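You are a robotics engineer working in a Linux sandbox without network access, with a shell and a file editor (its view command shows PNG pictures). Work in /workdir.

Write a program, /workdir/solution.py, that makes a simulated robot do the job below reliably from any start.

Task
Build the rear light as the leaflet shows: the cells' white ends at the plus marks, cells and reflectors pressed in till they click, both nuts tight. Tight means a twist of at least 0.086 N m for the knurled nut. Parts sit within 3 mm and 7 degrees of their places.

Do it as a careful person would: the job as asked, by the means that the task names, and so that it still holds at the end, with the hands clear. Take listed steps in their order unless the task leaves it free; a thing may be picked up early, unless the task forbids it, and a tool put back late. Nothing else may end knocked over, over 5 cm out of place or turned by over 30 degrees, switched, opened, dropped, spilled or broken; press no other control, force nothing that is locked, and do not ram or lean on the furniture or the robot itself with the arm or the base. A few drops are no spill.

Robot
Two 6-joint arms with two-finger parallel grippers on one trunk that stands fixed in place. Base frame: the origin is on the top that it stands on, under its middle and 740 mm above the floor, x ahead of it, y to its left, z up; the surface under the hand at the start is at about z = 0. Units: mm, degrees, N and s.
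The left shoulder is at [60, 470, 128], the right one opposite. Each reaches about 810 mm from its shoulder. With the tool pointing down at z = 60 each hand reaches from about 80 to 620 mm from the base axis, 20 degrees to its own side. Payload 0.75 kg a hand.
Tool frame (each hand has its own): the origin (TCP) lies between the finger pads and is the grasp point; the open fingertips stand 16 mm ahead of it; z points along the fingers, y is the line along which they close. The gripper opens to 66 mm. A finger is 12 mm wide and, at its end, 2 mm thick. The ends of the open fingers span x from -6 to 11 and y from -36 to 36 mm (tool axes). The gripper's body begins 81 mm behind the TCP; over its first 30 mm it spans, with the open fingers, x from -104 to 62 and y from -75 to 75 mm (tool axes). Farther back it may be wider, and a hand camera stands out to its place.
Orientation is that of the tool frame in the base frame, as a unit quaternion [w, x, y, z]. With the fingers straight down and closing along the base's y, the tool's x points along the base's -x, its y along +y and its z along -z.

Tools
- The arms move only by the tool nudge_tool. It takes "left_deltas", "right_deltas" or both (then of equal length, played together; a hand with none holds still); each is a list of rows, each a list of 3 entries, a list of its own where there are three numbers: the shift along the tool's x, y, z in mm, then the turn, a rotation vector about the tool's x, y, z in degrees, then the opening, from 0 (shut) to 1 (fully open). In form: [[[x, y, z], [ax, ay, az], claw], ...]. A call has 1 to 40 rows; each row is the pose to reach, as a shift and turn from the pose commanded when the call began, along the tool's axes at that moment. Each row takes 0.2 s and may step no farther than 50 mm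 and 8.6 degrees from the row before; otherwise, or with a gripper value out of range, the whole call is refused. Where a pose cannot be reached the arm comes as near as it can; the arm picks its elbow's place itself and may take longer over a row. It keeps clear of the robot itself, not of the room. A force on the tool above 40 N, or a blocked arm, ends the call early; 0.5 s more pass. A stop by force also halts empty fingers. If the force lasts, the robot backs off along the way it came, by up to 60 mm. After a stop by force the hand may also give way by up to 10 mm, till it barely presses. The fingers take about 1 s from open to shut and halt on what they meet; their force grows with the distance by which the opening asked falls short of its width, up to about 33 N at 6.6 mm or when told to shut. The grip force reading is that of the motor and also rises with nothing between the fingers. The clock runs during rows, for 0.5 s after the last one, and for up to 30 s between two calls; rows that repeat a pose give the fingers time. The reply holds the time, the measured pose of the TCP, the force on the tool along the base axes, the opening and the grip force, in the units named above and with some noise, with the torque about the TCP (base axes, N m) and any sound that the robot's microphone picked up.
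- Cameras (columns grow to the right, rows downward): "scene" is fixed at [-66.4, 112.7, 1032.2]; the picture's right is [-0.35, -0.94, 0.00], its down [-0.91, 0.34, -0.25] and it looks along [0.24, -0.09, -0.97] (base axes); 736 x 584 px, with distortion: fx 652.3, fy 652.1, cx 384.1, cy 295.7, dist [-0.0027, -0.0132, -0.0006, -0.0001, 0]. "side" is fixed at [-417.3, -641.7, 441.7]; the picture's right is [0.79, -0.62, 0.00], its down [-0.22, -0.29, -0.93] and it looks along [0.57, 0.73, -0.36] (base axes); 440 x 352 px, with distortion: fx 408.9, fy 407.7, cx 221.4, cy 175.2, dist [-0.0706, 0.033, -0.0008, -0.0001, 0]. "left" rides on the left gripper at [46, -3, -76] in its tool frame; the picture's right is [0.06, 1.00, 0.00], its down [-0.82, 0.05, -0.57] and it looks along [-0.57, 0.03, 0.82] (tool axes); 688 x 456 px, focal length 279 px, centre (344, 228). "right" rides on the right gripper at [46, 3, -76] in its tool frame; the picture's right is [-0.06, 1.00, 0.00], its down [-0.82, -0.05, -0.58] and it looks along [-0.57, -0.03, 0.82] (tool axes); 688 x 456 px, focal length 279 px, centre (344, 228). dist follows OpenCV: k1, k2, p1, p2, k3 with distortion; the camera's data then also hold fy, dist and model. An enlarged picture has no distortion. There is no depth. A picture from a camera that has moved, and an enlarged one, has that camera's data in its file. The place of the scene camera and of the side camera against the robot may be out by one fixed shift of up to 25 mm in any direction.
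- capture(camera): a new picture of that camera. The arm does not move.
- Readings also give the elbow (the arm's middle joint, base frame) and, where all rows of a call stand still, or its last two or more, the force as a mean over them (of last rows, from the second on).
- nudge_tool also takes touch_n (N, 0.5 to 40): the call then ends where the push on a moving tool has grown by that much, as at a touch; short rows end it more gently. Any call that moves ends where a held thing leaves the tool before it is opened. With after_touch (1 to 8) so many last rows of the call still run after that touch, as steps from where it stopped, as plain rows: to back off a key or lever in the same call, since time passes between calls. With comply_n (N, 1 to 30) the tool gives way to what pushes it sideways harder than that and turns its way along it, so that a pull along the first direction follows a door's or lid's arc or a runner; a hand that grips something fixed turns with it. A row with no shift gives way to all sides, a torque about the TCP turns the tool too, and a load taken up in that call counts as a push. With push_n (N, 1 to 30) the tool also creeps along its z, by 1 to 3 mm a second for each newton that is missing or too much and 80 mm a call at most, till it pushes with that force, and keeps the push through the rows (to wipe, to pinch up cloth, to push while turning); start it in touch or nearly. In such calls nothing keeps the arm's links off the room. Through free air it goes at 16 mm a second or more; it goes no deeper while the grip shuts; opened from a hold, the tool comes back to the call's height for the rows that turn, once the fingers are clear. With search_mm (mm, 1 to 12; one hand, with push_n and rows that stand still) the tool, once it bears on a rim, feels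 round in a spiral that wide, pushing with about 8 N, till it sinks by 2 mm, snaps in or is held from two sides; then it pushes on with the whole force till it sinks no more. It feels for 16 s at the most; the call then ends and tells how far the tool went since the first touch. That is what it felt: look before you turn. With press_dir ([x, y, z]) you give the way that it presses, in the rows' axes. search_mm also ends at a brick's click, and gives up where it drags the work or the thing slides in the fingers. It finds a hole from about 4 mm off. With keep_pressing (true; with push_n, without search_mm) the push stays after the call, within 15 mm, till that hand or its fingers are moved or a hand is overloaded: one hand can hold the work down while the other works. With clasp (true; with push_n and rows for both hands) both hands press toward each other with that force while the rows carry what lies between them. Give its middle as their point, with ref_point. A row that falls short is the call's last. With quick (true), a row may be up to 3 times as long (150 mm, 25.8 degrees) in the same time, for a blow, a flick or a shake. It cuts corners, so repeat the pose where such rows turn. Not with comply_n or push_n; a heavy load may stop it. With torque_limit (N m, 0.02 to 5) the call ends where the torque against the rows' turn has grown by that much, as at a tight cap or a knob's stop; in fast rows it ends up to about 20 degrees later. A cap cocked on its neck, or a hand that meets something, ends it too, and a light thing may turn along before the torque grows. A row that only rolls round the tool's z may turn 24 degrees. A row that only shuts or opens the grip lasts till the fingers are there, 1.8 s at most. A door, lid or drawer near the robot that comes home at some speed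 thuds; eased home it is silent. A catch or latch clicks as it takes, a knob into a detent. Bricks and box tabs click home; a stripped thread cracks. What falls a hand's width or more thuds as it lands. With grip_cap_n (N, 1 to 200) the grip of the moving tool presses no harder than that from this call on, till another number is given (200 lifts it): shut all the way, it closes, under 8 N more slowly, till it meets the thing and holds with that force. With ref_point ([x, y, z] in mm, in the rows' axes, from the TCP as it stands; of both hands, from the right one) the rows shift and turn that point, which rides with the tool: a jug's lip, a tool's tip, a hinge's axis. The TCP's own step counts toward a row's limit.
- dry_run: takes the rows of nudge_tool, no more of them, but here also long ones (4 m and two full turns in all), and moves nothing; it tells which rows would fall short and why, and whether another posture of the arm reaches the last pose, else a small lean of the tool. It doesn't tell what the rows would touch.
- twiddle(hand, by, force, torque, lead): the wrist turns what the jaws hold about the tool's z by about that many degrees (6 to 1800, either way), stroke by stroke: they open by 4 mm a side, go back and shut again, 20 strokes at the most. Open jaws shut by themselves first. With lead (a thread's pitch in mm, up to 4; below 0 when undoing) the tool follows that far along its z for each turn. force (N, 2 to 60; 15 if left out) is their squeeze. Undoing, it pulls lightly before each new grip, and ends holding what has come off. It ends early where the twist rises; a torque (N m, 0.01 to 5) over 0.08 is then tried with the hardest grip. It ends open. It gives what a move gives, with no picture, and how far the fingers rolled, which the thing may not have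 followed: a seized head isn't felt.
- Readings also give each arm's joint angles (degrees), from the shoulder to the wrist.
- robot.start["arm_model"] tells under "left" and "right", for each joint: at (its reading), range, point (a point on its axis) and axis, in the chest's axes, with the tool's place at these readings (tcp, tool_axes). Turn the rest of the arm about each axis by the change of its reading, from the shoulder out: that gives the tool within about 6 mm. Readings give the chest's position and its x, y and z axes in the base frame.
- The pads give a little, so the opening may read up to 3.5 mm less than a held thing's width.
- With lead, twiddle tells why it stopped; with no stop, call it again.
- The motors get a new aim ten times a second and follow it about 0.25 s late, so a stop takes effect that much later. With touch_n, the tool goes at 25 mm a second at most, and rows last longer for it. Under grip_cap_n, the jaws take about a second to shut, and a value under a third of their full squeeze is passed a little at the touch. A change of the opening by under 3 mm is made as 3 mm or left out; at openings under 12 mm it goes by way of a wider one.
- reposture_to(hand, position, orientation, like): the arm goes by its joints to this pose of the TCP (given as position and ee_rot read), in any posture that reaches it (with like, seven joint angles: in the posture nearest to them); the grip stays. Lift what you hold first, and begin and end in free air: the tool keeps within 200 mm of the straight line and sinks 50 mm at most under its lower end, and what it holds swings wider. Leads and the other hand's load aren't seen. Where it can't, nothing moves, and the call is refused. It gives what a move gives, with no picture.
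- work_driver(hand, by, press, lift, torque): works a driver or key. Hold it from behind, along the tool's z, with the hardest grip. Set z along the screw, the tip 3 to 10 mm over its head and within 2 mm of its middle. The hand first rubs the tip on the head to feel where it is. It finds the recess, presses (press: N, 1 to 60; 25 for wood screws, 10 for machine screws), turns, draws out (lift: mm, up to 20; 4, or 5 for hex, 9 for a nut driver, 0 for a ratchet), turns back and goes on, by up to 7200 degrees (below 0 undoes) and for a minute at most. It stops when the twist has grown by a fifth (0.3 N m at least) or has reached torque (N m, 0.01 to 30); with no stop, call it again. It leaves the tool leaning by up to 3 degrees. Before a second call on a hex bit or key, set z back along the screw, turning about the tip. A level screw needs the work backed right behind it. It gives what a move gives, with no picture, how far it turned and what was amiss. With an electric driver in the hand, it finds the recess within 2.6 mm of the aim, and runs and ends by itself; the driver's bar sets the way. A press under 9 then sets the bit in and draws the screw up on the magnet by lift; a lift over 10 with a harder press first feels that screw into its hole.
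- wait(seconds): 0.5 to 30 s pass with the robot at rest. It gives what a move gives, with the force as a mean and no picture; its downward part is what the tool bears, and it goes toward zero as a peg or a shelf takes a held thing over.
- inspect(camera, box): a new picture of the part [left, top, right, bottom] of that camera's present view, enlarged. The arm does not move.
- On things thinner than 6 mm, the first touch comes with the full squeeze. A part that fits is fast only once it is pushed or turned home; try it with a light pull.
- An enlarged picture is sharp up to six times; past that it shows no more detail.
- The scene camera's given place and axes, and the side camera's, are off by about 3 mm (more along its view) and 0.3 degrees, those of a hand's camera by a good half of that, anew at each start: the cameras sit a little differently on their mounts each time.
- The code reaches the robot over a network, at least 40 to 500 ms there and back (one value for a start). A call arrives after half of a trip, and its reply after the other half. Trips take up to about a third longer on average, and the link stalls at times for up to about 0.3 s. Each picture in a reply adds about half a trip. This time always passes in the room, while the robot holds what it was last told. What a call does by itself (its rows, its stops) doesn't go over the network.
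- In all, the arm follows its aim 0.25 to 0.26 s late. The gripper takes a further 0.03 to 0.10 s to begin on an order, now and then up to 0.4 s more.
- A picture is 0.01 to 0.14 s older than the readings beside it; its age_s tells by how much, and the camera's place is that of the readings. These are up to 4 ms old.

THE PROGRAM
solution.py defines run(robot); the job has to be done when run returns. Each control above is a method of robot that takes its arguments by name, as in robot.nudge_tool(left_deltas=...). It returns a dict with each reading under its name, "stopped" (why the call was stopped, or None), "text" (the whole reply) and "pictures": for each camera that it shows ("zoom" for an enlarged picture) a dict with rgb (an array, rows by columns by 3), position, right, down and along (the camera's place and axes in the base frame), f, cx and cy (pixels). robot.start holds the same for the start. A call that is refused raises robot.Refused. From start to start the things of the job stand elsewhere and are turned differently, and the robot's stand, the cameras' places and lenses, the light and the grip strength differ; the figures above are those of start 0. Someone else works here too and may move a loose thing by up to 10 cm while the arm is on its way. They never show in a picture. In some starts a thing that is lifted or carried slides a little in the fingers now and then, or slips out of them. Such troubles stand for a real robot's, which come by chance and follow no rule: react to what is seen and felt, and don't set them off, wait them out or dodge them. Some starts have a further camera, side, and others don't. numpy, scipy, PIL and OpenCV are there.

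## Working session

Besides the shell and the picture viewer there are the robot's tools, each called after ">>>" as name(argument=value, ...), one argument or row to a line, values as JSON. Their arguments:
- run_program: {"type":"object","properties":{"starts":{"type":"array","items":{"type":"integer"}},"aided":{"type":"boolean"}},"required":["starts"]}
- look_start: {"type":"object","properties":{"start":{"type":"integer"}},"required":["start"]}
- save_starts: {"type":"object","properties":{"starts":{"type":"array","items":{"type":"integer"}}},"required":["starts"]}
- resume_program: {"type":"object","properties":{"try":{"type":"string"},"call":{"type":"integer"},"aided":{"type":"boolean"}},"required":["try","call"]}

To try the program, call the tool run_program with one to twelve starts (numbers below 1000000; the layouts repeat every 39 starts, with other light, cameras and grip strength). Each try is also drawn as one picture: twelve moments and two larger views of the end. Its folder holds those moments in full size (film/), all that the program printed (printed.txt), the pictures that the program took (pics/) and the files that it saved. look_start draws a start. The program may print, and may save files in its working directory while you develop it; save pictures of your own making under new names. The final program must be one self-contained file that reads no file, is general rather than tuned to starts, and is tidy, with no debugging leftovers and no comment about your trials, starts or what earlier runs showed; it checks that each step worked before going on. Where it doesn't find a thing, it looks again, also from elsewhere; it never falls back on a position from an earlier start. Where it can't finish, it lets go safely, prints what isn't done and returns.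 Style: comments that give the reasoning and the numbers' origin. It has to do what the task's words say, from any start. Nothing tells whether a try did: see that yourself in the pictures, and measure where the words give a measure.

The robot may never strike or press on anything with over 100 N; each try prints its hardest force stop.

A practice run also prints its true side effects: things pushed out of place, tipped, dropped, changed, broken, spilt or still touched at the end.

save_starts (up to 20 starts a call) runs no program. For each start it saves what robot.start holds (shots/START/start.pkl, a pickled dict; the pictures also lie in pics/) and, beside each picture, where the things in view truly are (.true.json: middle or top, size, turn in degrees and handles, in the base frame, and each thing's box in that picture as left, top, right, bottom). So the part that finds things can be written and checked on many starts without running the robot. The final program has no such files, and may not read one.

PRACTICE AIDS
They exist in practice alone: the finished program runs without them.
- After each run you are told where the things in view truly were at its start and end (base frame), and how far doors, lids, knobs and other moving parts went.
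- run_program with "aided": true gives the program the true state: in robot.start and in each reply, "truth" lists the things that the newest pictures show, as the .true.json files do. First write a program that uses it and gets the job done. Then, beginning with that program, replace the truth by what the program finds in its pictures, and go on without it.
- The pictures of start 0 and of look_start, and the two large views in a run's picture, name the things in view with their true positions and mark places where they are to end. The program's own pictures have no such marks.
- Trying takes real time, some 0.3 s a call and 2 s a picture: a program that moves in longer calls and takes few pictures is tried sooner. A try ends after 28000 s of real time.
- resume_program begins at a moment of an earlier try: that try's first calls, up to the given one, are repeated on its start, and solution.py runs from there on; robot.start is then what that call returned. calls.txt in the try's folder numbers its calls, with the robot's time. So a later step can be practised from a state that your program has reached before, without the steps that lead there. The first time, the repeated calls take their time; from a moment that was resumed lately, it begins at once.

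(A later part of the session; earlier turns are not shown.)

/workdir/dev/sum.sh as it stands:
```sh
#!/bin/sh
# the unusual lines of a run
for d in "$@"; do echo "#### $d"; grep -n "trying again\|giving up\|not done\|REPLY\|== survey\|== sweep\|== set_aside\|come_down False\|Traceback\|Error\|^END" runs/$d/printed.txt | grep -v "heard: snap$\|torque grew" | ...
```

```bash
cd /workdir && dev/sum.sh 028_start47 028_start55 028_start57 028_start58 028_start72 028_start76; grep -n "== " runs/028_start55/printed.txt | head -60
```

```text
#### 028_start47
1:== survey  | call 6 t 13.3 real 6
21:   t 83.7 call 47 REPLY stopped in row 1 (left hand): the held thing left the tool; the commanded pose is now the measured one
22:stopped in row 1 (left hand): the held thing left the tool; the commanded pose is now the measured one; trying again
25:== survey  | call 51 t 89.4 real 87
81:the mirror cup does not lie in its place; trying again
100:== set_aside right | call 197 t 311.1 real 246
144:   come_down False calls 20 miss [0.42 3.01 0.26]
146:   come_down False calls 24 miss [1.15 1.58 0.32]
197:the cell does not lie in its place; trying again
338:   come_down False calls 25 miss [ 1.14 -0.68  0.29]
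443:   come_down False calls 22 miss [0.55 2.6  0.35]
467:END calls 1054 real 1166
#### 028_start55
1:== survey  | call 6 t 14.0 real 7
14:   come_down False calls 20 miss [0.81 6.15 0.52]
51:   come_down False calls 20 miss [0.45 3.77 0.5 ]
74:   come_down False calls 17 miss [4.18 7.76 0.92]
89:   come_down False calls 26 miss [1.95 1.3  0.83]
106:the cell does not lie in its place; trying again
111:the cell is not where it was seen; trying again
114:== survey  | call 308 t 442.0 real 322
128:   come_down False calls 30 miss [1.04 3.64 0.42]
132:   come_down False calls 29 miss [1.09 3.57 0.53]
138:the cell does not go in; trying again
162:== sweep cell | call 479 t 642.6 real 471
163:no cell is to be seen; trying again
166:== sweep cell | call 536 t 764.6 real 536
167:no cell is to be seen; trying again
170:== sweep cell | call 591 t 889.9 real 600
171:no cell is to be seen; trying again
174:== sweep cell | call 647 t 1016.2 real 666
175:no cell is to be seen; trying again
178:== sweep cell | call 703 t 1142.2 real 738
179:no cell is to be seen; trying again
182:== sweep cell | call 760 t 1269.8 real 814
183:no cell is to be seen; trying again
186:== sweep cell | call 818 t 1397.7 real 890
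187:no cell is to be seen; trying again
190:== sweep cell | call 875 t 1524.8 real 967
191:no cell is to be seen; trying again
194:== sweep cell | call 931 t 1651.6 real 1046
195:no cell is to be seen; trying again
198:== sweep cell | call 985 t 1776.1 real 1121
199:no cell is to be seen; trying again
202:== sweep cell | call 1039 t 1901.5 real 1195
203:giving up: no cell is to be seen
204:not done: cell (1 of 2 fitted)
205:not done: cover (0 of 1 fitted)
206:not done: knurled nut (0 of 2 fitted)
207:not done: reflector (0 of 2 fitted)
208:END calls 1093 real 1269
#### 028_start57
1:== survey  | call 6 t 13.9 real 6
18:the fingers did not shut on the diode board; trying again
21:== survey  | call 44 t 85.2 real 83
160:the cover does not go in; trying again
327:   come_down False calls 29 miss [0.99 4.61 0.33]
330:   come_down False calls 29 miss [ 1.35 -0.4   0.12]
386:END calls 1109 real 1017
#### 028_start58
1:== survey  | call 6 t 13.1 real 6
25:   come_down False calls 26 miss [2.03 2.31 0.51]
366:END calls 841 real 899
#### 028_start72
1:== survey  | call 6 t 14.3 real 6
144:the cover does not go in; trying again
361:END calls 755 real 766
#### 028_start76
1:== survey  | call 6 t 13.3 real 6
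82:   come_down False calls 22 miss [ 1.15 -0.77  0.51]
144:   come_down False calls 24 miss [1.94 5.17 0.44]
146:   come_down False calls 28 miss [0.83 2.23 0.31]
159:the cover does not go in; trying again
190:   t 640.1 call 451 REPLY stopped in row 4 (right hand): the held thing left the tool; the commanded pose is now the measured one
191:stopped in row 4 (right hand): the held thing left the tool; the commanded pose is now the measured one; trying again
193:   t 641.3 call 452 REPLY stopped in row 1 (right hand): the held thing left the tool; the commanded pose is now the measured one
194:stopped in row 1 (right hand): the held thing left the tool; the commanded pose is now the measured one; trying again
197:== survey  | call 456 t 646.9 real 448
417:   t 1445.9 call 971 REPLY stopped in row 3 (left hand): the force on the tool passed its limit at 40 N (the readings are from after the stop); the commanded pose is now the measured one
418:stopped in row 3 (left hand): the force on the tool passed its limit at 40 N (the readings are from after the stop); the commanded pose is now the measured one; trying again
438:   t 1473.9 call 993 REPLY stopped in row 3 (left hand): the force on the tool passed its limit at 40 N (the readings are from after the stop); the commanded pose is now the measured one
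439:stopped in row 3 (left hand): the force on the tool passed its limit at 40 N (the readings are from after the stop); the commanded pose is now the measured one; trying again
475:the reflector does not click; trying again
509:END calls 1103 real 1154
1:== survey  | call 6 t 14.0 real 7
3:== step  | call 16 t 14.0 real 54
4:== take diode board[419. -89.] | call 16 t 14.0 real 54
5:== calibrate right | call 16 t 14.0 real 54
23:== put_in right diode board[309. -52.] | call 64 t 102.4 real 100
34:== make_fast diode board[309. -52.] | call 84 t 124.8 real 118
35:== inspect_seat diode board[309. -52.] | call 84 t 124.8 real 118
39:== step  | call 89 t 127.5 real 121
40:== take mirror cup[232. -54.] | call 89 t 127.5 real 122
48:== put_in right mirror cup[308. -53.] | call 108 t 151.4 real 136
58:== make_fast mirror cup[308. -53.] | call 161 t 212.0 real 179
59:== inspect_seat mirror cup[308. -53.] | call 161 t 212.0 real 179
63:== step  | call 166 t 214.6 real 182
64:== take cell[405.  40.] | call 166 t 214.6 real 190
65:== calibrate left | call 168 t 230.7 real 197
84:== put_in left cell[309. -90.] | call 214 t 308.8 real 237
100:== make_fast cell[309. -90.] | call 288 t 396.7 real 296
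101:== inspect_seat cell[309. -90.] | call 288 t 396.7 real 296
107:== recover  | call 298 t 416.5 real 307
108:== step  | call 301 t 421.2 real 309
109:== take cell[169. 189.] | call 301 t 421.2 real 313
112:== recover  | call 305 t 438.0 real 321
113:== step  | call 308 t 442.0 real 322
114:== survey  | call 308 t 442.0 real 322
116:== take cell[108. 245.] | call 324 t 448.0 real 344
125:== put_in left cell[309. -90.] | call 343 t 479.0 real 356
139:== recover  | call 429 t 580.4 real 433
140:== step  | call 432 t 585.5 real 437
141:== put_in left cell[309. -14.] | call 432 t 585.5 real 437
152:== make_fast cell[309. -14.] | call 467 t 626.5 real 462
153:== inspect_seat cell[309. -14.] | call 467 t 626.5 real 462
157:== press_home cell[309. -14.] | call 472 t 629.7 real 465
161:== step  | call 479 t 642.6 real 471
162:== sweep cell | call 479 t 642.6 real 471
164:== recover  | call 533 t 760.4 real 534
165:== step  | call 536 t 764.6 real 536
166:== sweep cell | call 536 t 764.6 real 536
168:== recover  | call 588 t 885.8 real 598
169:== step  | call 591 t 889.9 real 600
170:== sweep cell | call 591 t 889.9 real 600
172:== recover  | call 644 t 1011.7 real 664
173:== step  | call 647 t 1016.2 real 666
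174:== sweep cell | call 647 t 1016.2 real 666
176:== recover  | call 700 t 1137.8 real 736
177:== step  | call 703 t 1142.2 real 738
178:== sweep cell | call 703 t 1142.2 real 738
180:== recover  | call 757 t 1265.2 real 812
181:== step  | call 760 t 1269.8 real 814
182:== sweep cell | call 760 t 1269.8 real 814
184:== recover  | call 815 t 1393.4 real 888
185:== step  | call 818 t 1397.7 real 890
186:== sweep cell | call 818 t 1397.7 real 890
188:== recover  | call 872 t 1520.6 real 965
189:== step  | call 875 t 1524.8 real 967
190:== sweep cell | call 875 t 1524.8 real 967
192:== recover  | call 928 t 1647.0 real 1043
193:== step  | call 931 t 1651.6 real 1046
194:== sweep cell | call 931 t 1651.6 real 1046
196:== recover  | call 982 t 1771.8 real 1119
197:== step  | call 985 t 1776.1 real 1121
```

```bash
cd /workdir && sed -n 64,162p runs/028_start55/printed.txt | cut -c1-200
```

```text
== take cell[405.  40.] | call 166 t 214.6 real 190
== calibrate left | call 168 t 230.7 real 197
   [24] find_mount other share 1.00 n 116 strain 1.2 moved [ 0.09  0.19 -2.   -0.06 -0.03  0.06]
   [25] sight_holder holder share 0.93 n 380 strain 2.8 moved [ 1.88 -5.04 -9.27  3.65 -0.18 -5.32]
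   [26] sight_holder holder share 0.95 n 309 strain 1.0 moved [0.26 0.01 0.23 0.27 0.1  0.  ]
   [27] sight_holder holder share 0.95 n 377 strain 1.5 moved [ 0.1  -1.15 -0.79  0.2  -0.06 -0.15]
   [28] sight_holder holder share 0.96 n 356 strain 0.8 moved [ 0.05 -0.04 -0.34  0.01  0.04  0.06]
   [29] sight_holder holder share 0.98 n 305 strain 0.6 moved [ 0.1   0.04 -0.17  0.06  0.07  0.03]
   [30] measure cell share 0.94 n 101 strain 0.3 moved [ 0.07 -0.1   0.9   0.32  0.17 -0.21]
   [31] measure cell share 0.99 n 106 strain 0.2 moved [ 0.02 -0.2   0.47  0.21  0.26 -0.35]
   come_down False calls 17 miss [4.18 7.76 0.92]
      lower d 6.0 push 0: tips [100.99  89.33  20.14] tilt [-0.53  0.88] yaw 30.8 F [ 0.3 -1.5  4.3] open 23.7
      lower d 6.0 push 0: tips [99.93 90.64 14.46] tilt [-0.48  0.81] yaw 30.7 F [-1.7  1.9  3.1] open 23.7
      lower d 6.0 push 0: tips [100.14  90.58   9.64] tilt [-0.43  0.87] yaw 30.6 F [ 2.4 -2.3  4.2] open 23.7
      lower d 6.0 push 0: tips [101.06  92.11   5.14] tilt [-0.33  0.77] yaw 30.6 F [-1.8  1.6  3.3] open 23.7
      lower d 2.1 push 0: tips [101.08  91.95   3.91] tilt [-0.37  0.82] yaw 30.6 F [-2.5  1.8  2.9] open 23.7
      lower d 1.0 push 0: tips [100.98  91.96   3.62] tilt [-0.35  0.79] yaw 30.6 F [-2.3  1.6  3.2] open 23.7
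      lower d 0.0 push 3: tips [99.79 94.19 -1.6 ] tilt [0.01 0.21] yaw 30.6 F [-7.8  8.3  0.9] open 23.5
   [32] check_hand cell share 0.94 n 68 strain 0.8 moved [ 0.11 -0.37  0.96  0.11 -0.24  0.22]
   held left [3.85 0.13 8.62] lean 0 open 12.7
== put_in left cell[309. -90.] | call 214 t 308.8 real 237
   [33] check_hand cell share 0.93 n 66 strain 0.0 moved [ 0.01  0.01 -0.05  0.05  0.    0.03]
   [34] sight_holder holder share 0.95 n 186 strain 1.2 moved [-0.25  0.34  0.6  -0.07  0.05 -0.02]
   come_down True calls 15 miss [0.49 0.03 0.11]
   [35] check_hand cell share 0.86 n 61 strain 0.1 moved [ 0.01 -0.01  0.05 -0.04 -0.02  0.08]
   come_down False calls 26 miss [1.95 1.3  0.83]
   [36] check_hand cell share 0.93 n 66 strain 0.1 moved [-0.01  0.01 -0.04  0.03 -0.04  0.04]
   come_down True calls 15 miss [0.7  1.76 0.36]
   [37] check_hand cell share 0.87 n 62 strain 0.0 moved [ 0.   -0.01  0.03 -0.03 -0.01  0.02]
      lower d 6.0 push 0: part [  1.65 -38.51  51.91] tilt [-0.27 16.27] yaw 0.4 F [  7.2 -15.1   0.6] open 12.7
      lower d 0.0 push 3: part [  0.22 -35.45  49.49] tilt [ 0.12 15.59] yaw 0.3 F [  4.6 -10.   -1.7] open 12.7
      lower d 6.0 push 3: part [ -1.63 -37.6   45.12] tilt [-0.02 16.14] yaw -0.0 F [  8.4 -19.8   0.1] open 12.7
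      lower d 6.0 push 3: part [ -1.77 -37.69  44.99] tilt [-0.05 16.33] yaw -0.0 F [  9.  -18.    3.5] open 12.7
      lower d 0.0 push 6: part [ -3.21 -37.2   45.47] tilt [-0.16 15.94] yaw 0.4 F [-0.1 -3.6 -2.9] open 12.7
      lower d 0.0 push 9: part [ -3.59 -34.56  44.86] tilt [ 0.01 15.26] yaw -0.2 F [-1.9 -1.2  0.3] open 12.7
      lower d 0.0 push 12: part [ -3.6  -34.66  44.67] tilt [-0.3  15.16] yaw -0.3 F [  5.  -12.6   7.3] open 12.7
== make_fast cell[309. -90.] | call 288 t 396.7 real 296
== inspect_seat cell[309. -90.] | call 288 t 396.7 real 296
   [38] sight_holder holder share 0.94 n 219 strain 0.7 moved [ 0.18 -0.17  0.1   0.06  0.01 -0.01]
   [39] check_place cell share 0.96 n 103 strain 3.9 moved [-1.08  2.7   1.8  -1.94 -1.66  2.19]
   [40] sight_holder holder share 0.95 n 297 strain 0.4 moved [-0.01 -0.06 -0.13  0.01 -0.02 -0.  ]
   [41] check_place cell share 1.00 n 107 strain 3.8 moved [ 0.36 -2.75 -1.74  0.93 -2.06  2.46]
the cell does not lie in its place; trying again
== recover  | call 298 t 416.5 real 307
== step  | call 301 t 421.2 real 309
== take cell[169. 189.] | call 301 t 421.2 real 313
   [42] measure cell share 0.01 n 1 strain 1.0 moved [ 3.13  0.59  0.25  0.19 -0.49  0.71]
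the cell is not where it was seen; trying again
== recover  | call 305 t 438.0 real 321
== step  | call 308 t 442.0 real 322
== survey  | call 308 t 442.0 real 322
    [('holder', [309.0, -52.0, 0.0], 1.0), ('leaflet', [502.0, -13.0, 0.0], 0.74), ('tray', [369.0, 167.0, 0.0], 0.73), ('diode bo', [308.0, -53.0, 30.0], 0.74), ('mirror c', [308.0, -52.0, 39.0], 0.8
== take cell[108. 245.] | call 324 t 448.0 real 344
   [43] measure cell share 0.94 n 101 strain 0.8 moved [-2.61  0.38  0.54 -0.63 -0.12  0.08]
   [44] measure cell share 0.85 n 91 strain 0.9 moved [ 0.19 -0.5   2.19 -3.25 -0.08 -0.26]
   come_down True calls 4 miss [0.68 0.42 0.26]
      lower d 6.0 push 0: tips [-199.86  292.91   11.57] tilt [-0.1   0.16] yaw -57.7 F [ 0.3 -1.1  5. ] open 24.4
      lower d 6.0 push 0: tips [-199.48  291.78    6.51] tilt [-0.03  0.17] yaw -57.8 F [-0.8 -1.5  6.1] open 24.4
      lower d 3.5 push 0: tips [-199.69  292.36    3.29] tilt [0.03 0.13] yaw -57.7 F [0.2 0.2 5.6] open 24.4
   [45] check_hand cell share 0.92 n 67 strain 1.4 moved [ 0.24 -0.83 -1.74 -0.1  -0.13  0.15]
   held left [ 4.46  0.13 10.85] lean 0 open 12.7
== put_in left cell[309. -90.] | call 343 t 479.0 real 356
   [46] check_hand cell share 0.72 n 52 strain 0.1 moved [ 0.02  0.03 -0.02  0.02  0.02 -0.01]
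   [47] sight_holder holder share 0.95 n 155 strain 0.8 moved [-0.23  0.    0.23 -0.03 -0.01  0.01]
   come_down False calls 30 miss [1.04 3.64 0.42]
   [48] check_hand cell share 0.81 n 59 strain 2.5 moved [ 0.09  0.07  0.94 -9.51 -0.55 -0.19]
   come_down True calls 15 miss [0.28 1.81 0.25]
   [49] check_hand cell share 0.79 n 56 strain 2.4 moved [-0.08  0.28 -1.88 -7.45 -0.29 -0.49]
   come_down False calls 29 miss [1.09 3.57 0.53]
   [50] check_hand cell share 0.83 n 58 strain 1.9 moved [-0.02  0.05 -0.26 -7.25 -0.38 -0.07]
      lower d 6.0 push 0: part [ -0.89 -38.5   55.59] tilt [ 7.06 12.24] yaw -2.3 F [  5.8 -15.2   4.7] open 12.7
      lower d 0.0 push 3: part [ -0.13 -36.41  55.3 ] tilt [ 7.55 12.15] yaw -2.2 F [ 3.1 -5.5 -1.5] open 12.9
      lower d 0.0 push 6: part [ -0.95 -35.11  54.84] tilt [ 8.03 12.  ] yaw -1.9 F [-0.1  3.1  0.8] open 12.7
      lower d 0.0 push 9: part [ -1.31 -35.    54.43] tilt [ 8.26 12.16] yaw -1.7 F [  7.5 -14.1   8.3] open 12.7
the cell does not go in; trying again
== recover  | call 429 t 580.4 real 433
== step  | call 432 t 585.5 real 437
== put_in left cell[309. -14.] | call 432 t 585.5 real 437
   [51] check_hand cell share 0.89 n 63 strain 0.6 moved [ 0.01  0.16 -0.72  1.24  0.06 -0.05]
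   [52] sight_holder holder share 0.79 n 161 strain 1.4 moved [ 0.31  0.57 -0.11 -0.1   0.04 -0.06]
   come_down True calls 21 miss [0.39 1.24 0.3 ]
   [53] check_hand cell share 0.91 n 64 strain 0.2 moved [ 0.03 -0.   -0.    0.09  0.02 -0.15]
      lower d 6.0 push 0: part [-0.6  39.74 46.35] tilt [ 0.11 -7.85] yaw 0.2 F [-1.1  0.7  3.6] open 12.7
      lower d 6.0 push 0: part [-0.75 37.81 43.78] tilt [-0.15 -7.37] yaw 0.3 F [-1.5  2.2  8.4] open 12.7
      lower d 0.0 push 3: part [-0.58 38.01 42.67] tilt [ 0.04 -7.25] yaw 0.3 F [ 1.9 -7.8 10. ] open 12.7
      lower d 4.9 push 3: part [-0.47 37.92 42.35] tilt [ 0.06 -7.19] yaw 0.3 F [ 0.9 -4.4 14.1] open 12.7
      lower d 0.0 push 6: part [-1.2  37.91 39.75] tilt [ 1.18 -6.82] yaw 0.5 F [ 1.1 -0.1  9.7] open 12.7
      lower d 2.2 push 6: part [-1.19 37.87 39.63] tilt [ 1.18 -6.79] yaw 0.5 F [ 1.   0.1 16. ] open 12.7
== make_fast cell[309. -14.] | call 467 t 626.5 real 462
== inspect_seat cell[309. -14.] | call 467 t 626.5 real 462
   [54] sight_holder holder share 0.87 n 276 strain 1.1 moved [-0.16  0.13 -0.09 -0.03  0.01 -0.1 ]
   [55] check_place cell share 0.98 n 105 strain 1.5 moved [-0.12  1.21 -0.25 -1.38 -0.07 -0.06]
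   seat [-1.13 37.91 40.15  1.38 -7.97  0.16] offset [1.13 0.85 1.38] ([309.0, -2.0, 40.0], -88.0, 67)
== press_home cell[309. -14.] | call 472 t 629.7 real 465
   come_down True calls 2 miss [ 0.28 -0.95  0.67]
   t 639.4 call 477 REPLY heard: snap
      lower d 6.0 push 0: tips [ 0.1  34.43 45.68] tilt [-0.3   0.12] yaw -63.7 F [ 3.7 -6.6  9.6] open 0.0
== step  | call 479 t 642.6 real 471
== sweep cell | call 479 t 642.6 real 471
```

```bash
cd /workdir && sed -n 56,125p runs/028_start47/printed.txt | cut -c1-200; echo ......; sed -n 170,235p runs/028_start47/printed.txt | cut -c1-200
```

```text
      lower d 6.0 push 0: tips [-181.93   41.95    8.18] tilt [13.61  8.12] yaw 30.2 F [ 0.4 -0.5  5. ] open 33.2
      lower d 6.0 push 0: tips [-182.29   41.04    1.88] tilt [13.72  8.21] yaw 30.0 F [ 0.2 -0.4  4.1] open 33.2
   [20] check_hand cup share 0.92 n 81 strain 0.6 moved [ 0.13  0.06  0.71 -0.78 -0.06 -0.03]
   held left [ 0.53  0.16 17.58] lean 16 open 23.2
== put_in left mirror cup[261.  -2.] | call 130 t 200.7 real 179
   [21] check_hand cup share 0.90 n 79 strain 0.1 moved [ 0.   -0.01 -0.05  0.06  0.05  0.02]
   [22] sight_holder holder share 0.96 n 224 strain 0.9 moved [0.17 0.23 0.25 0.   0.08 0.01]
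   come_down True calls 4 miss [0.19 2.14 0.23]
   [23] check_hand cup share 0.90 n 79 strain 0.1 moved [-0.01  0.01  0.01 -0.09 -0.05 -0.02]
      lower d 6.0 push 0: part [ 0.16 -0.47 46.41] tilt [-0.5   0.25] yaw -14.6 F [  6.7 -10.3   1.6] open 23.2
      lower d 0.0 push 3: part [ 1.48  2.53 44.49] tilt [-0.92 -0.34] yaw -15.0 F [ 1.1 -3.4 -2. ] open 23.2
      lower d 6.0 push 3: part [ 1.9   2.23 43.32] tilt [-1.08 -0.14] yaw -15.0 F [ 5.6 -7.1  6. ] open 23.2
      lower d 0.0 push 6: part [ 2.13  2.46 42.92] tilt [-1.19 -0.12] yaw -15.1 F [  5.6 -10.6   4.8] open 23.2
      lower d 0.0 push 9: part [ 2.8   3.14 42.64] tilt [-2.23 -0.67] yaw -15.6 F [-3.1  1.5  4.3] open 23.2
      lower d 0.0 push 12: part [ 4.38  4.51 41.62] tilt [-2.62 -0.93] yaw -15.9 F [ 0.5 -2.4  8.2] open 23.2
      lower d 4.7 push 12: part [ 5.13  4.62 39.14] tilt [-2.86 -0.84] yaw -15.7 F [ 2.  -4.2 12.6] open 23.2
      lower d 2.2 push 12: part [ 5.13  4.62 39.04] tilt [-2.86 -0.84] yaw -15.7 F [ 1.7 -4.4 12. ] open 23.2
== make_fast mirror cup[261.  -2.] | call 151 t 227.0 real 201
== inspect_seat mirror cup[261.  -2.] | call 151 t 227.0 real 201
   [24] sight_holder holder share 0.96 n 329 strain 0.7 moved [ 0.19 -0.1   0.08  0.01  0.07  0.03]
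   [25] check_place cup share 0.22 n 27 strain 3.4 moved [ 2.23  2.12  1.02  0.99 -0.85 -0.31]
   [26] check_place cup share 0.97 n 123 strain 3.0 moved [ 2.73  4.31 -1.45 14.76 -6.33 -2.18]
   [27] sight_holder holder share 0.93 n 328 strain 0.9 moved [ 0.11  0.11  0.33 -0.   -0.01 -0.05]
   [28] check_place cup share 0.20 n 26 strain 0.7 moved [-0.55  0.4  -0.08  0.15  0.13  0.09]
   [29] check_place cup share 0.84 n 103 strain 2.3 moved [ -0.03  -2.03  -4.95 -11.62   0.05   0.03]
the mirror cup does not lie in its place; trying again
== recover  | call 160 t 238.1 real 208
== step  | call 163 t 243.7 real 210
== take mirror cup[264.   1.] | call 163 t 243.7 real 211
== calibrate right | call 165 t 251.8 real 214
   [30] find_mount other share 0.98 n 114 strain 1.3 moved [-1.62 -0.86  0.57 -0.03 -0.   -0.04]
   [31] sight_holder holder share 0.93 n 376 strain 2.5 moved [19.21 -3.91 -5.98  1.4  -2.2   5.48]
   [32] sight_holder holder share 0.95 n 314 strain 2.1 moved [-1.8  -0.82  0.21  0.18 -0.03  0.03]
   [33] sight_holder holder share 0.94 n 360 strain 2.6 moved [ 1.36 -1.29 -0.4   0.36  0.13  0.14]
   [34] sight_holder holder share 0.96 n 360 strain 0.9 moved [-0.05 -0.03 -0.06 -0.17  0.   -0.04]
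   [35] sight_holder holder share 0.96 n 320 strain 1.5 moved [-0.31  0.15  0.6   0.11 -0.01 -0.04]
   [36] measure cup share 0.91 n 64 strain 1.1 moved [-0.09  0.3  -0.9  -0.15  0.01  0.  ]
   [37] measure cup share 0.97 n 122 strain 0.8 moved [ 0.19  0.03  0.23 -0.33  0.16  0.12]
   come_down True calls 8 miss [0.74 1.34 0.49]
      lower d 6.0 push 0: tips [ 1.63  2.68 53.55] tilt [8.62 9.  ] yaw -165.6 F [3.1 5.3 3.9] open 34.0
      lower d 6.0 push 0: tips [ 1.51  2.96 46.46] tilt [8.62 8.96] yaw -165.4 F [0.7 0.5 4.3] open 34.0
      lower d 1.4 push 0: tips [ 1.53  2.96 43.36] tilt [8.6  8.91] yaw -165.5 F [1.4 3.7 4.3] open 34.0
   [38] check_hand cup share 0.60 n 61 strain 2.2 moved [0.5  1.08 1.6  4.29 0.56 0.47]
   held right [ 0.02  0.39 14.8 ] lean 12 open 24.4
== set_aside right | call 197 t 311.1 real 246
      lower d 6.0 push 0: part [ -32.03 -146.14   14.  ] tilt [-0.3  -0.37] yaw -15.1 F [0.8 1.4 5.4] open 23.2
      lower d 6.0 push 0: part [ -32.34 -146.58    9.19] tilt [-0.21 -0.31] yaw -15.1 F [1.  0.9 4.6] open 23.2
      lower d 6.0 push 0: part [ -32.17 -146.52    3.76] tilt [-0.17 -0.3 ] yaw -15.1 F [0.5 0.  4.3] open 23.2
      lower d 5.3 push 0: part [ -32.54 -146.87    0.48] tilt [-0.22 -0.35] yaw -15.0 F [1.1 1.6 9.9] open 23.2
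      lower d 2.0 push 0: part [ -32.56 -146.89    0.48] tilt [-0.23 -0.37] yaw -15.0 F [0.88 0.74 9.3 ] open 23.2
      lower d 0.0 push 3: part [ -32.56 -146.89    0.48] tilt [-0.23 -0.37] yaw -15.0 F [-0.7 -1.2  8.3] open 23.2
      lower d 0.0 push 6: part [ -32.65 -146.99    0.38] tilt [-0.21 -0.36] yaw -14.8 F [ 0.5  2.3 12.4] open 23.2
== take mirror cup[ 229. -150.] | call 210 t 331.1 real 260
   [39] measure cup share 0.79 n 55 strain 0.8 moved [-0.24 -1.31 -0.03  0.05  0.02  0.01]
   [40] measure cup share 0.92 n 116 strain 1.4 moved [ 0.14 -0.53  1.36  0.12  0.04  0.03]
   come_down True calls 4 miss [ 0.87 -0.1   0.21]
      lower d 6.0 push 0: tips [ -31.53 -147.53    7.91] tilt [-0.19  0.05] yaw -14.8 F [0.9 0.7 4.7] open 34.4
      lower d 6.0 push 0: tips [ -31.41 -147.26    2.39] tilt [-0.19  0.05] yaw -14.8 F [2.6 1.6 4.4] open 34.4
   [41] check_hand cup share 0.97 n 89 strain 1.3 moved [ 0.12  0.69  1.74  0.19 -0.17 -0.13]
   held right [-0.33  0.02 18.51] lean 0 open 23.2
== put_in right mirror cup[261.  -2.] | call 227 t 357.1 real 274
   [42] check_hand cup share 0.96 n 88 strain 0.0 moved [-0.    0.01  0.06 -0.12  0.    0.  ]
   [43] sight_holder holder share 0.96 n 236 strain 1.4 moved [ 0.34 -0.2   0.06  0.11 -0.12 -0.01]
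   come_down True calls 10 miss [0.32 1.02 0.12]
   [44] check_hand cup share 0.99 n 91 strain 0.1 moved [ 0.01  0.01 -0.01 -0.06  0.05  0.04]
      lower d 6.0 push 0: part [ 0.37  0.13 43.  ] tilt [-0.25 -0.38] yaw -14.9 F [0.6 1.5 4.4] open 23.2
      lower d 5.8 push 0: part [ 0.47  0.3  38.82] tilt [-0.26 -0.4 ] yaw -14.9 F [1.1 1.6 4.2] open 23.2
      lower d 1.6 push 0: part [ 0.46  0.29 38.63] tilt [-0.26 -0.39] yaw -14.9 F [1.   1.23 5.25] open 23.2
      lower d 0.0 push 3: part [ 0.48  0.33 38.33] tilt [-0.26 -0.4 ] yaw -14.6 F [0.3 0.3 6.1] open 23.4
      lower d 0.0 push 6: part [ 0.07 -0.2  37.51] tilt [-0.2  -0.26] yaw -14.6 F [-2.7 -6.   6.4] open 23.4
......
   [58] measure cell share 0.98 n 105 strain 0.3 moved [ 0.09 -0.55  0.42  0.18 -0.14  0.22]
   come_down True calls 16 miss [ 0.84 -0.16  0.37]
      lower d 6.0 push 0: tips [154.98  70.78  12.25] tilt [0.13 0.33] yaw -53.1 F [ 0.5 -1.5  4.1] open 24.4
      lower d 6.0 push 0: tips [154.93  70.43   6.97] tilt [0.1  0.38] yaw -53.1 F [ 0.4 -0.9  4.5] open 24.4
      lower d 4.0 push 0: tips [155.02  70.59   3.65] tilt [0.14 0.32] yaw -53.2 F [ 1.7 -0.8  3.9] open 24.4
      lower d 1.0 push 0: tips [154.9   70.72   3.26] tilt [0.16 0.3 ] yaw -53.2 F [ 0.8 -0.4  3.2] open 24.4
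   [59] check_hand cell share 0.82 n 60 strain 0.5 moved [ 0.16 -0.14  0.43 -0.    0.06  0.01]
   held left [ 3.    0.16 13.07] lean 1 open 12.6
== put_in left cell[261. -41.] | call 402 t 601.2 real 431
   [60] check_hand cell share 0.79 n 57 strain 0.1 moved [ 0.   -0.02  0.02  0.02 -0.07  0.13]
   [61] sight_holder holder share 0.95 n 109 strain 0.6 moved [ 0.17 -0.22  0.07 -0.    0.01  0.02]
   come_down True calls 15 miss [0.13 1.36 0.29]
   [62] check_hand cell share 0.79 n 57 strain 0.1 moved [-0.    0.02 -0.04 -0.02  0.06 -0.  ]
      lower d 6.0 push 0: part [  0.2  -38.05  50.05] tilt [-0.23 12.58] yaw -0.0 F [  5.3 -11.4  -0.3] open 12.6
      lower d 6.0 push 0: part [  0.37 -37.81  48.46] tilt [-0.31 12.7 ] yaw 0.1 F [  4.3 -10.2   0.8] open 12.6
      lower d 0.0 push 3: part [ -0.31 -36.21  47.62] tilt [-0.13 12.33] yaw -0.1 F [ 1.8 -5.2 -2.4] open 12.6
      lower d 6.0 push 3: part [ -0.07 -37.08  46.04] tilt [-0.28 12.76] yaw 0.2 F [ 3.3 -9.7  1.1] open 12.6
      lower d 0.0 push 6: part [ -0.71 -36.46  46.25] tilt [-0.29 12.45] yaw 0.5 F [ 1.5 -4.4 -0.2] open 12.8
      lower d 0.0 push 9: part [ -1.14 -36.76  46.43] tilt [-0.22 12.51] yaw 0.6 F [-0.3 -2.7 -0.2] open 12.6
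      lower d 0.0 push 12: part [ -1.56 -36.91  46.37] tilt [-0.26 12.11] yaw 0.6 F [-1.6 -0.6  0.7] open 12.6
      lower d 0.0 push 15: part [ -1.51 -36.9   45.77] tilt [-0.21 12.16] yaw 0.6 F [  4.2 -14.6   6.7] open 12.8
== make_fast cell[261. -41.] | call 434 t 643.3 real 457
== inspect_seat cell[261. -41.] | call 434 t 643.3 real 457
   [63] sight_holder holder share 0.92 n 178 strain 0.6 moved [ 0.24 -0.05 -0.07  0.01 -0.01  0.03]
   [64] check_place cell share 0.98 n 105 strain 2.9 moved [ 0.16  2.42  1.63  0.06 -0.03  0.05]
   [65] sight_holder holder share 0.88 n 211 strain 0.7 moved [-0.1   0.29 -0.1  -0.01  0.01 -0.01]
   [66] check_place cell share 0.99 n 106 strain 2.9 moved [ 0.57 -2.57 -1.16 -0.25 -0.03  0.  ]
the cell does not lie in its place; trying again
== recover  | call 443 t 654.9 real 465
== step  | call 446 t 659.9 real 466
== take cell[259. -40.] | call 446 t 659.9 real 469
   [67] measure cell share 1.00 n 107 strain 0.4 moved [-0.5  -1.04 -0.06  0.27  0.02 -0.05]
   [68] measure cell share 1.00 n 107 strain 0.2 moved [ 0.25  0.23 -0.13  0.51 -0.04  0.  ]
   come_down True calls 2 miss [0.41 0.31 0.19]
      lower d 6.0 push 0: tips [ -1.94 -38.86  51.28] tilt [ 0.52 12.02] yaw 0.1 F [0.1 2.7 4. ] open 18.6
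      lower d 6.0 push 0: tips [ -1.47 -37.99  45.06] tilt [ 0.45 11.85] yaw 0.1 F [0.5 2.8 5.5] open 18.6
      lower d 3.7 push 0: tips [ -1.46 -38.59  40.87] tilt [ 0.46 11.87] yaw 0.1 F [1.1 1.  4.5] open 18.6
   [69] check_hand cell share 0.99 n 71 strain 0.9 moved [ 0.12  1.08  0.79 -0.1   0.    0.03]
   held right [ 0.36  0.04 10.1 ] lean 12 open 12.6
== put_in right cell[261. -41.] | call 461 t 695.5 real 489
   [70] check_hand cell share 1.00 n 71 strain 0.0 moved [ 0.    0.   -0.01  0.02  0.02 -0.  ]
   [71] sight_holder holder share 0.96 n 101 strain 1.4 moved [ 0.18 -0.42 -0.37  0.11 -0.03  0.02]
   come_down True calls 14 miss [0.09 0.71 0.14]
   [72] check_hand cell share 1.00 n 70 strain 0.1 moved [ 0.   -0.01  0.02 -0.01  0.06 -0.03]
   come_down True calls 23 miss [0.58 1.05 0.3 ]
   [73] check_hand cell share 0.99 n 69 strain 0.1 moved [ 0.   -0.   -0.02  0.05  0.05 -0.03]
      lower d 6.0 push 0: part [  0.1  -37.68  46.68] tilt [0.14 0.25] yaw -0.1 F [0.9 1.9 4. ] open 12.6
      lower d 6.0 push 0: part [  0.73 -37.96  43.46] tilt [0.08 0.12] yaw -0.3 F [ 2.   8.1 11.7] open 12.6
      lower d 5.7 push 0: part [  0.85 -38.12  41.82] tilt [ 0.03 -0.01] yaw -0.2 F [ 1.7  3.4 10.4] open 12.6
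      lower d 0.0 push 3: part [  0.84 -38.03  41.73] tilt [ 0.03 -0.02] yaw -0.2 F [ 3.1  6.2 10.7] open 12.6
      lower d 0.0 push 6: part [  0.81 -38.13  41.44] tilt [ 0.11 -0.02] yaw -0.3 F [-1.2 -3.6 11.1] open 12.6
== make_fast cell[261. -41.] | call 513 t 758.0 real 525
== inspect_seat cell[261. -41.] | call 513 t 758.0 real 525
   [74] sight_holder holder share 0.94 n 190 strain 1.6 moved [ 0.25 -0.49 -0.39  0.16 -0.01 -0.01]
   [75] check_place cell share 0.93 n 99 strain 0.7 moved [ 0.53 -0.43  0.22  0.1  -0.06  0.07]
   seat [ -0.18 -37.55  41.1    0.08  -0.    -0.11] offset [0.49 1.8  0.13] ([260.0, -28.0, 41.0], -90.0, 11)
== press_home cell[261. -41.] | call 518 t 761.0 real 528
   come_down True calls 3 miss [ 0.48 -0.31  0.32]
      lower d 6.0 push 0: tips [  1.3  -33.8   47.41] tilt [-0.32  0.17] yaw 65.0 F [1.2 1.9 9.7] open 0.0
   t 772.5 call 525 REPLY heard: snap
      lower d 6.0 push 0: tips [  1.35 -32.45  45.97] tilt [-0.49 -0.19] yaw 65.0 F [0.6 1.2 9.3] open 0.0
== step  | call 527 t 776.0 real 534
== take cover[ 365. -212.] | call 527 t 776.0 real 534
   [76] measure cover share 0.87 n 157 strain 1.1 moved [-1.69 -1.84 -0.3  -0.   -0.19  0.19]
   [77] measure cover share 0.88 n 159 strain 0.4 moved [ 0.07 -0.26  0.26  0.01 -0.01 -0.03]
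   come_down True calls 4 miss [ 0.38 -0.3   0.08]
```

```bash
cd /workdir && sed -n 395,509p runs/028_start76/printed.txt | cut -c1-200
```

```text
      lower d 0.0 push 9: tips [ 2.94 30.27 68.19] tilt [-0.06  0.65] yaw -60.1 F [-1.1  3.6 14. ] open 0.0
      lower d 0.0 push 12: tips [ 2.94 30.27 68.19] tilt [-0.06  0.65] yaw -60.1 F [ 2.5 -4.4 18.1] open 0.0
      lower d 0.0 push 15: tips [ 2.94 30.18 68.1 ] tilt [-0.06  0.66] yaw -60.1 F [-0.1  0.3 20.3] open 0.0
      lower d 0.0 push 18: tips [ 2.98 30.18 67.98] tilt [-0.16  0.66] yaw -60.0 F [ 4.1 -7.  24.8] open 0.0
      lower d 0.0 push 21: tips [ 2.96 30.17 67.98] tilt [-0.19  0.65] yaw -60.0 F [-2.3  2.5 26.2] open 0.0
      lower d 0.0 push 24: tips [ 2.98 30.28 67.98] tilt [-0.16  0.65] yaw -59.9 F [ 5.  -8.  33.3] open 0.0
== inspect_seat reflector[303.  42.] | call 952 t 1423.3 real 988
   [114] sight_holder holder share 0.63 n 84 strain 0.7 moved [-0.06  0.12 -0.27 -0.   -0.01  0.01]
   [115] check_place reflector share 0.94 n 64 strain 1.2 moved [ 0.38 -0.32 -0.41  0.28  1.21 -1.5 ]
   seat [ 0.47 35.64 57.59  0.58 -1.75  1.91] offset [1.84 0.76 2.33] ([310.0, 46.0, 64.0], 92.0, 2)
== press_home reflector[303.  42.] | call 955 t 1424.4 real 990
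   come_down True calls 3 miss [0.62 1.84 0.12]
      lower d 6.0 push 0: tips [ 1.91 32.87 68.23] tilt [0.05 0.1 ] yaw -60.1 F [ 0.4 -0.4  7. ] open 0.0
      lower d 6.0 push 0: tips [ 1.96 32.79 68.19] tilt [-0.07  0.31] yaw -60.1 F [ 2.5 -3.7 15. ] open 0.0
      lower d 0.0 push 3: tips [ 1.97 32.76 68.21] tilt [-0.1   0.36] yaw -60.1 F [ 1.9 -4.4 11. ] open 0.0
      lower d 0.0 push 6: tips [ 1.95 32.81 68.21] tilt [-0.04  0.26] yaw -60.1 F [ 2.  -4.9 12.4] open 0.0
      lower d 0.0 push 9: tips [ 1.94 32.81 68.12] tilt [-0.03  0.25] yaw -60.0 F [ 3.4 -4.7 17.5] open 0.0
      lower d 0.0 push 12: tips [ 1.94 32.81 68.12] tilt [-0.03  0.25] yaw -60.1 F [ 0.   0.3 16.4] open 0.0
      lower d 0.0 push 15: tips [ 1.95 32.79 68.1 ] tilt [-0.07  0.3 ] yaw -60.1 F [-3.4  5.4 17.7] open 0.0
      lower d 0.0 push 18: tips [ 2.   32.79 68.1 ] tilt [-0.13  0.24] yaw -60.0 F [-0.8  1.8 22.5] open 0.0
      lower d 0.0 push 21: tips [ 2.   32.79 68.01] tilt [-0.12  0.23] yaw -60.0 F [ 6.2 -9.5 31.7] open 0.0
      lower d 0.0 push 24: tips [ 1.95 32.79 68.  ] tilt [-0.06  0.3 ] yaw -60.1 F [ 2.6 -4.  31.5] open 0.0
   t 1445.9 call 971 REPLY stopped in row 3 (left hand): the force on the tool passed its limit at 40 N (the readings are from after the stop); the commanded pose is now the measured one
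stopped in row 3 (left hand): the force on the tool passed its limit at 40 N (the readings are from after the stop); the commanded pose is now the measured one; trying again
== recover  | call 971 t 1445.9 real 1009
== step  | call 974 t 1451.0 real 1014
== make_fast reflector[303.  42.] | call 974 t 1451.0 real 1014
== inspect_seat reflector[303.  42.] | call 974 t 1451.0 real 1014
   [116] sight_holder holder share 0.76 n 86 strain 0.6 moved [-0.13  0.24 -0.07 -0.02 -0.02  0.01]
   [117] check_place reflector share 0.96 n 65 strain 1.9 moved [ 0.17 -0.29  0.32  2.41  0.96  0.8 ]
   seat [ 0.57 35.8  57.05  0.87 -4.46  1.85] offset [2.02 0.22 4.77] ([310.0, 46.0, 63.0], 92.0, 4)
== press_home reflector[303.  42.] | call 978 t 1453.5 real 1016
   come_down True calls 2 miss [0.79 0.17 0.36]
      lower d 6.0 push 0: tips [ 1.72 32.84 68.2 ] tilt [-0.06  0.25] yaw -60.4 F [ 0.8 -3.1 12.1] open 0.0
      lower d 6.0 push 0: tips [ 1.74 32.79 68.2 ] tilt [-0.12  0.35] yaw -60.4 F [ 1.6 -2.1 16.4] open 0.0
      lower d 0.0 push 3: tips [ 1.66 32.77 68.18] tilt [-0.15  0.4 ] yaw -60.4 F [-0.2  1.3  9.7] open 0.0
      lower d 0.0 push 6: tips [ 1.74 32.79 68.2 ] tilt [-0.12  0.35] yaw -60.4 F [-2.6  6.4 10.8] open 0.0
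      lower d 0.0 push 9: tips [ 1.75 32.77 68.11] tilt [-0.14  0.21] yaw -60.5 F [-3.   6.9 15. ] open 0.0
      lower d 0.0 push 12: tips [ 1.76 32.74 68.11] tilt [-0.13  0.19] yaw -60.5 F [ 0.6  0.6 19.7] open 0.0
      lower d 0.0 push 15: tips [ 1.76 32.74 68.11] tilt [-0.13  0.19] yaw -60.5 F [-2.8  5.7 19.5] open 0.0
      lower d 0.0 push 18: tips [ 1.77 32.73 68.  ] tilt [-0.15  0.24] yaw -60.5 F [ 5.3 -7.4 30.5] open 0.0
      lower d 0.0 push 21: tips [ 1.77 32.73 68.  ] tilt [-0.15  0.24] yaw -60.5 F [ 2.1 -3.2 29.4] open 0.0
      lower d 0.0 push 24: tips [ 1.77 32.73 68.  ] tilt [-0.15  0.24] yaw -60.4 F [ 1.9 -3.6 32.9] open 0.0
   t 1473.9 call 993 REPLY stopped in row 3 (left hand): the force on the tool passed its limit at 40 N (the readings are from after the stop); the commanded pose is now the measured one
stopped in row 3 (left hand): the force on the tool passed its limit at 40 N (the readings are from after the stop); the commanded pose is now the measured one; trying again
== recover  | call 993 t 1473.9 real 1035
== step  | call 996 t 1478.0 real 1039
== make_fast reflector[303.  42.] | call 996 t 1478.0 real 1039
== inspect_seat reflector[303.  42.] | call 996 t 1478.0 real 1039
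   [118] sight_holder holder share 0.75 n 84 strain 0.6 moved [-0.14  0.18 -0.13 -0.01 -0.02  0.01]
   [119] check_place reflector share 1.00 n 68 strain 0.9 moved [-0.07  0.17 -0.6   0.5   0.8   0.4 ]
   seat [ 0.37 35.98 57.52  0.44 -5.38  1.99] offset [2.13 0.68 5.67] ([310.0, 46.0, 63.0], 92.0, 4)
== press_home reflector[303.  42.] | call 1000 t 1480.5 real 1042
   come_down True calls 7 miss [ 1.02 -0.61  0.11]
      lower d 6.0 push 0: tips [ 2.77 31.37 68.11] tilt [-0.08  0.16] yaw -60.2 F [ 2.4 -5.  12. ] open 0.0
      lower d 0.0 push 3: tips [ 2.76 31.39 68.1 ] tilt [-0.09  0.18] yaw -60.2 F [-1.5  2.4  5.9] open 0.0
      lower d 0.0 push 6: tips [ 2.81 31.41 68.1 ] tilt [-0.25  0.46] yaw -60.2 F [-3.3  3.   8.3] open 0.0
      lower d 0.0 push 9: tips [ 2.77 31.39 68.1 ] tilt [-0.18  0.5 ] yaw -60.3 F [-2.7  3.2 10.9] open 0.0
      lower d 0.0 push 12: tips [ 2.75 31.45 68.07] tilt [-0.09  0.52] yaw -60.2 F [ 3.9 -6.7 18.5] open 0.0
      lower d 0.0 push 15: tips [ 2.81 31.5  68.1 ] tilt [-0.25  0.44] yaw -60.2 F [ 0.3 -1.4 19.9] open 0.0
      lower d 0.0 push 18: tips [ 2.8 31.5 68. ] tilt [-0.24  0.44] yaw -60.2 F [ 2.4 -5.9 23.9] open 0.0
      lower d 0.0 push 21: tips [ 2.78 31.47 67.98] tilt [-0.2   0.53] yaw -60.3 F [ 3.5 -7.6 30.2] open 0.0
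      lower d 0.0 push 24: tips [ 2.75 31.51 67.99] tilt [-0.14  0.43] yaw -60.3 F [-5.7  6.4 24.4] open 0.0
      lower d 0.0 push 27: tips [ 2.75 31.52 67.89] tilt [-0.14  0.42] yaw -60.3 F [  5.5 -10.3  36.1] open 0.0
== inspect_seat reflector[303.  42.] | call 1021 t 1509.7 real 1066
   [120] sight_holder holder share 0.78 n 83 strain 0.2 moved [-0.07  0.03 -0.02 -0.   -0.02  0.  ]
   [121] check_place reflector share 0.99 n 67 strain 1.0 moved [ 0.08  0.66 -0.92 -0.07  0.33  0.11]
   seat [ 0.32 36.07 57.36  0.2  -5.62  2.11] offset [2.21 0.52 5.93] ([310.0, 46.0, 63.0], 92.0, 4)
== press_home reflector[303.  42.] | call 1024 t 1510.7 real 1068
   come_down True calls 2 miss [ 0.75 -0.05  0.31]
      lower d 6.0 push 0: tips [ 2.51 33.26 68.  ] tilt [-0.26  0.25] yaw -60.1 F [ 2.3 -4.8 12.6] open 0.0
      lower d 6.0 push 0: tips [ 2.55 33.27 68.08] tilt [-0.39  0.47] yaw -60.1 F [ 1.6 -2.4 16.5] open 0.0
      lower d 0.0 push 3: tips [ 2.54 33.2  68.02] tilt [-0.06  0.07] yaw -60.1 F [-5.1  9.6  6.8] open 0.0
      lower d 0.0 push 6: tips [ 2.55 33.18 67.91] tilt [-0.09  0.12] yaw -60.1 F [ 3.  -5.1 16.2] open 0.0
      lower d 0.0 push 9: tips [ 2.58 33.22 68.01] tilt [-0.19  0.28] yaw -60.0 F [-0.2 -0.3 16. ] open 0.0
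      lower d 0.0 push 12: tips [ 2.58 33.22 68.01] tilt [-0.19  0.28] yaw -60.0 F [ 0.7 -1.3 20. ] open 0.0
      lower d 0.0 push 15: tips [ 2.58 33.22 67.91] tilt [-0.18  0.28] yaw -60.0 F [-2.6  3.9 20. ] open 0.0
      lower d 0.0 push 18: tips [ 2.58 33.22 67.91] tilt [-0.18  0.28] yaw -60.0 F [ 2.9 -5.  27.7] open 0.0
      lower d 0.0 push 21: tips [ 2.57 33.24 67.9 ] tilt [-0.19  0.29] yaw -60.0 F [-0.1  0.3 29.4] open 0.0
      lower d 0.0 push 24: tips [ 2.55 33.23 67.9 ] tilt [-0.09  0.35] yaw -60.0 F [ 3.7 -5.  33.6] open 0.0
the reflector does not click; trying again
== recover  | call 1040 t 1533.5 real 1088
== step  | call 1043 t 1538.5 real 1091
== take reflector[304.  44.] | call 1043 t 1538.5 real 1091
   [122] measure reflector share 0.63 n 63 strain 0.9 moved [ 0.04 -0.3   0.63  0.04 -0.17  0.24]
   [123] measure reflector share 0.99 n 87 strain 0.3 moved [-0.03  0.01 -0.27 -0.04  0.14 -0.21]
   come_down True calls 9 miss [1.39 2.05 0.12]
      lower d 6.0 push 0: tips [ 1.45 33.34 66.64] tilt [ 0.31 -5.76] yaw -88.0 F [ 0.  -1.2  4.7] open 53.8
      lower d 5.7 push 0: tips [ 1.33 33.63 59.74] tilt [ 0.36 -5.83] yaw -88.0 F [ 0.7 -1.3  3.2] open 53.8
   [124] check_hand reflector share 0.98 n 58 strain 2.0 moved [ 0.03  1.   -0.64 -1.85 -1.3   1.19]
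   held left [ 2.27  0.06 17.94] lean 6 open 42.9
== put_in left reflector[303.  42.] | call 1061 t 1562.1 real 1106
   [125] check_hand reflector share 0.95 n 56 strain 0.4 moved [-0.06  0.03  0.04 -0.36 -0.38 -0.11]
   [126] sight_holder holder share 0.72 n 83 strain 0.7 moved [ 0.24  0.12 -0.15 -0.01  0.03  0.02]
   come_down True calls 13 miss [0.7  0.1  0.15]
   [127] check_hand reflector share 0.95 n 57 strain 1.0 moved [ 0.19  0.04 -0.56  0.99  0.91  0.22]
   [128] check_cover cover share 0.74 n 124 strain 0.9 moved [ 0.1   0.02  0.41  0.    0.04 -0.01]
      lower d 5.3 push 0: part [ 0.18 32.97 58.3 ] tilt [-0.47 -0.84] yaw 0.9 F [ 0.7 -2.9  7.8] open 42.9
      lower d 0.0 push 3: part [ 0.32 32.88 58.1 ] tilt [-0.58 -0.82] yaw 0.8 F [-0.9  0.2  8.4] open 42.9
      lower d 0.0 push 6: part [ 0.23 33.06 58.  ] tilt [-0.6  -0.79] yaw 0.8 F [-0.5  0.4 10.7] open 42.9
== make_fast reflector[303.  42.] | call 1086 t 1589.9 real 1133
== inspect_seat reflector[303.  42.] | call 1086 t 1589.9 real 1133
   [129] sight_holder holder share 0.71 n 103 strain 0.4 moved [0.04 0.03 0.09 0.01 0.03 0.01]
   [130] check_place reflector share 0.99 n 87 strain 2.4 moved [ 0.6   2.35  0.01  0.96  0.16 -0.33]
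   seat [ 0.55 32.43 57.44  0.38 -0.93  0.9 ] offset [1.44 0.92 1.08] ([310.0, 43.0, 63.0], 91.0, 0)
== press_home reflector[303.  42.] | call 1089 t 1590.8 real 1135
   come_down True calls 2 miss [0.99 0.51 0.46]
      lower d 6.0 push 0: tips [ 2.74 30.13 67.74] tilt [0.13 0.18] yaw -60.0 F [ 1.5 -4.  11.2] open 0.0
      lower d 6.0 push 0: tips [ 2.86 30.   67.61] tilt [0.09 0.42] yaw -60.1 F [ 1.2 -2.6 15.9] open 0.0
      lower d 0.0 push 3: tips [ 2.68 30.21 67.73] tilt [-0.03  0.23] yaw -60.0 F [-5.5  9.1  7.1] open 0.0
      lower d 0.0 push 6: tips [ 2.78 30.28 67.64] tilt [-0.02  0.19] yaw -60.0 F [-1.9  3.7 12.1] open 0.0
      lower d 0.0 push 9: tips [ 2.66 30.24 67.55] tilt [0.05 0.09] yaw -60.0 F [ 1.1 -2.6 17.9] open 0.0
   t 1606.2 call 1099 REPLY heard: snap
      lower d 0.0 push 12: tips [ 2.43 30.51 66.63] tilt [0.17 0.06] yaw -60.0 F [-2.7  4.8 17.9] open 0.0
END calls 1103 real 1154
```

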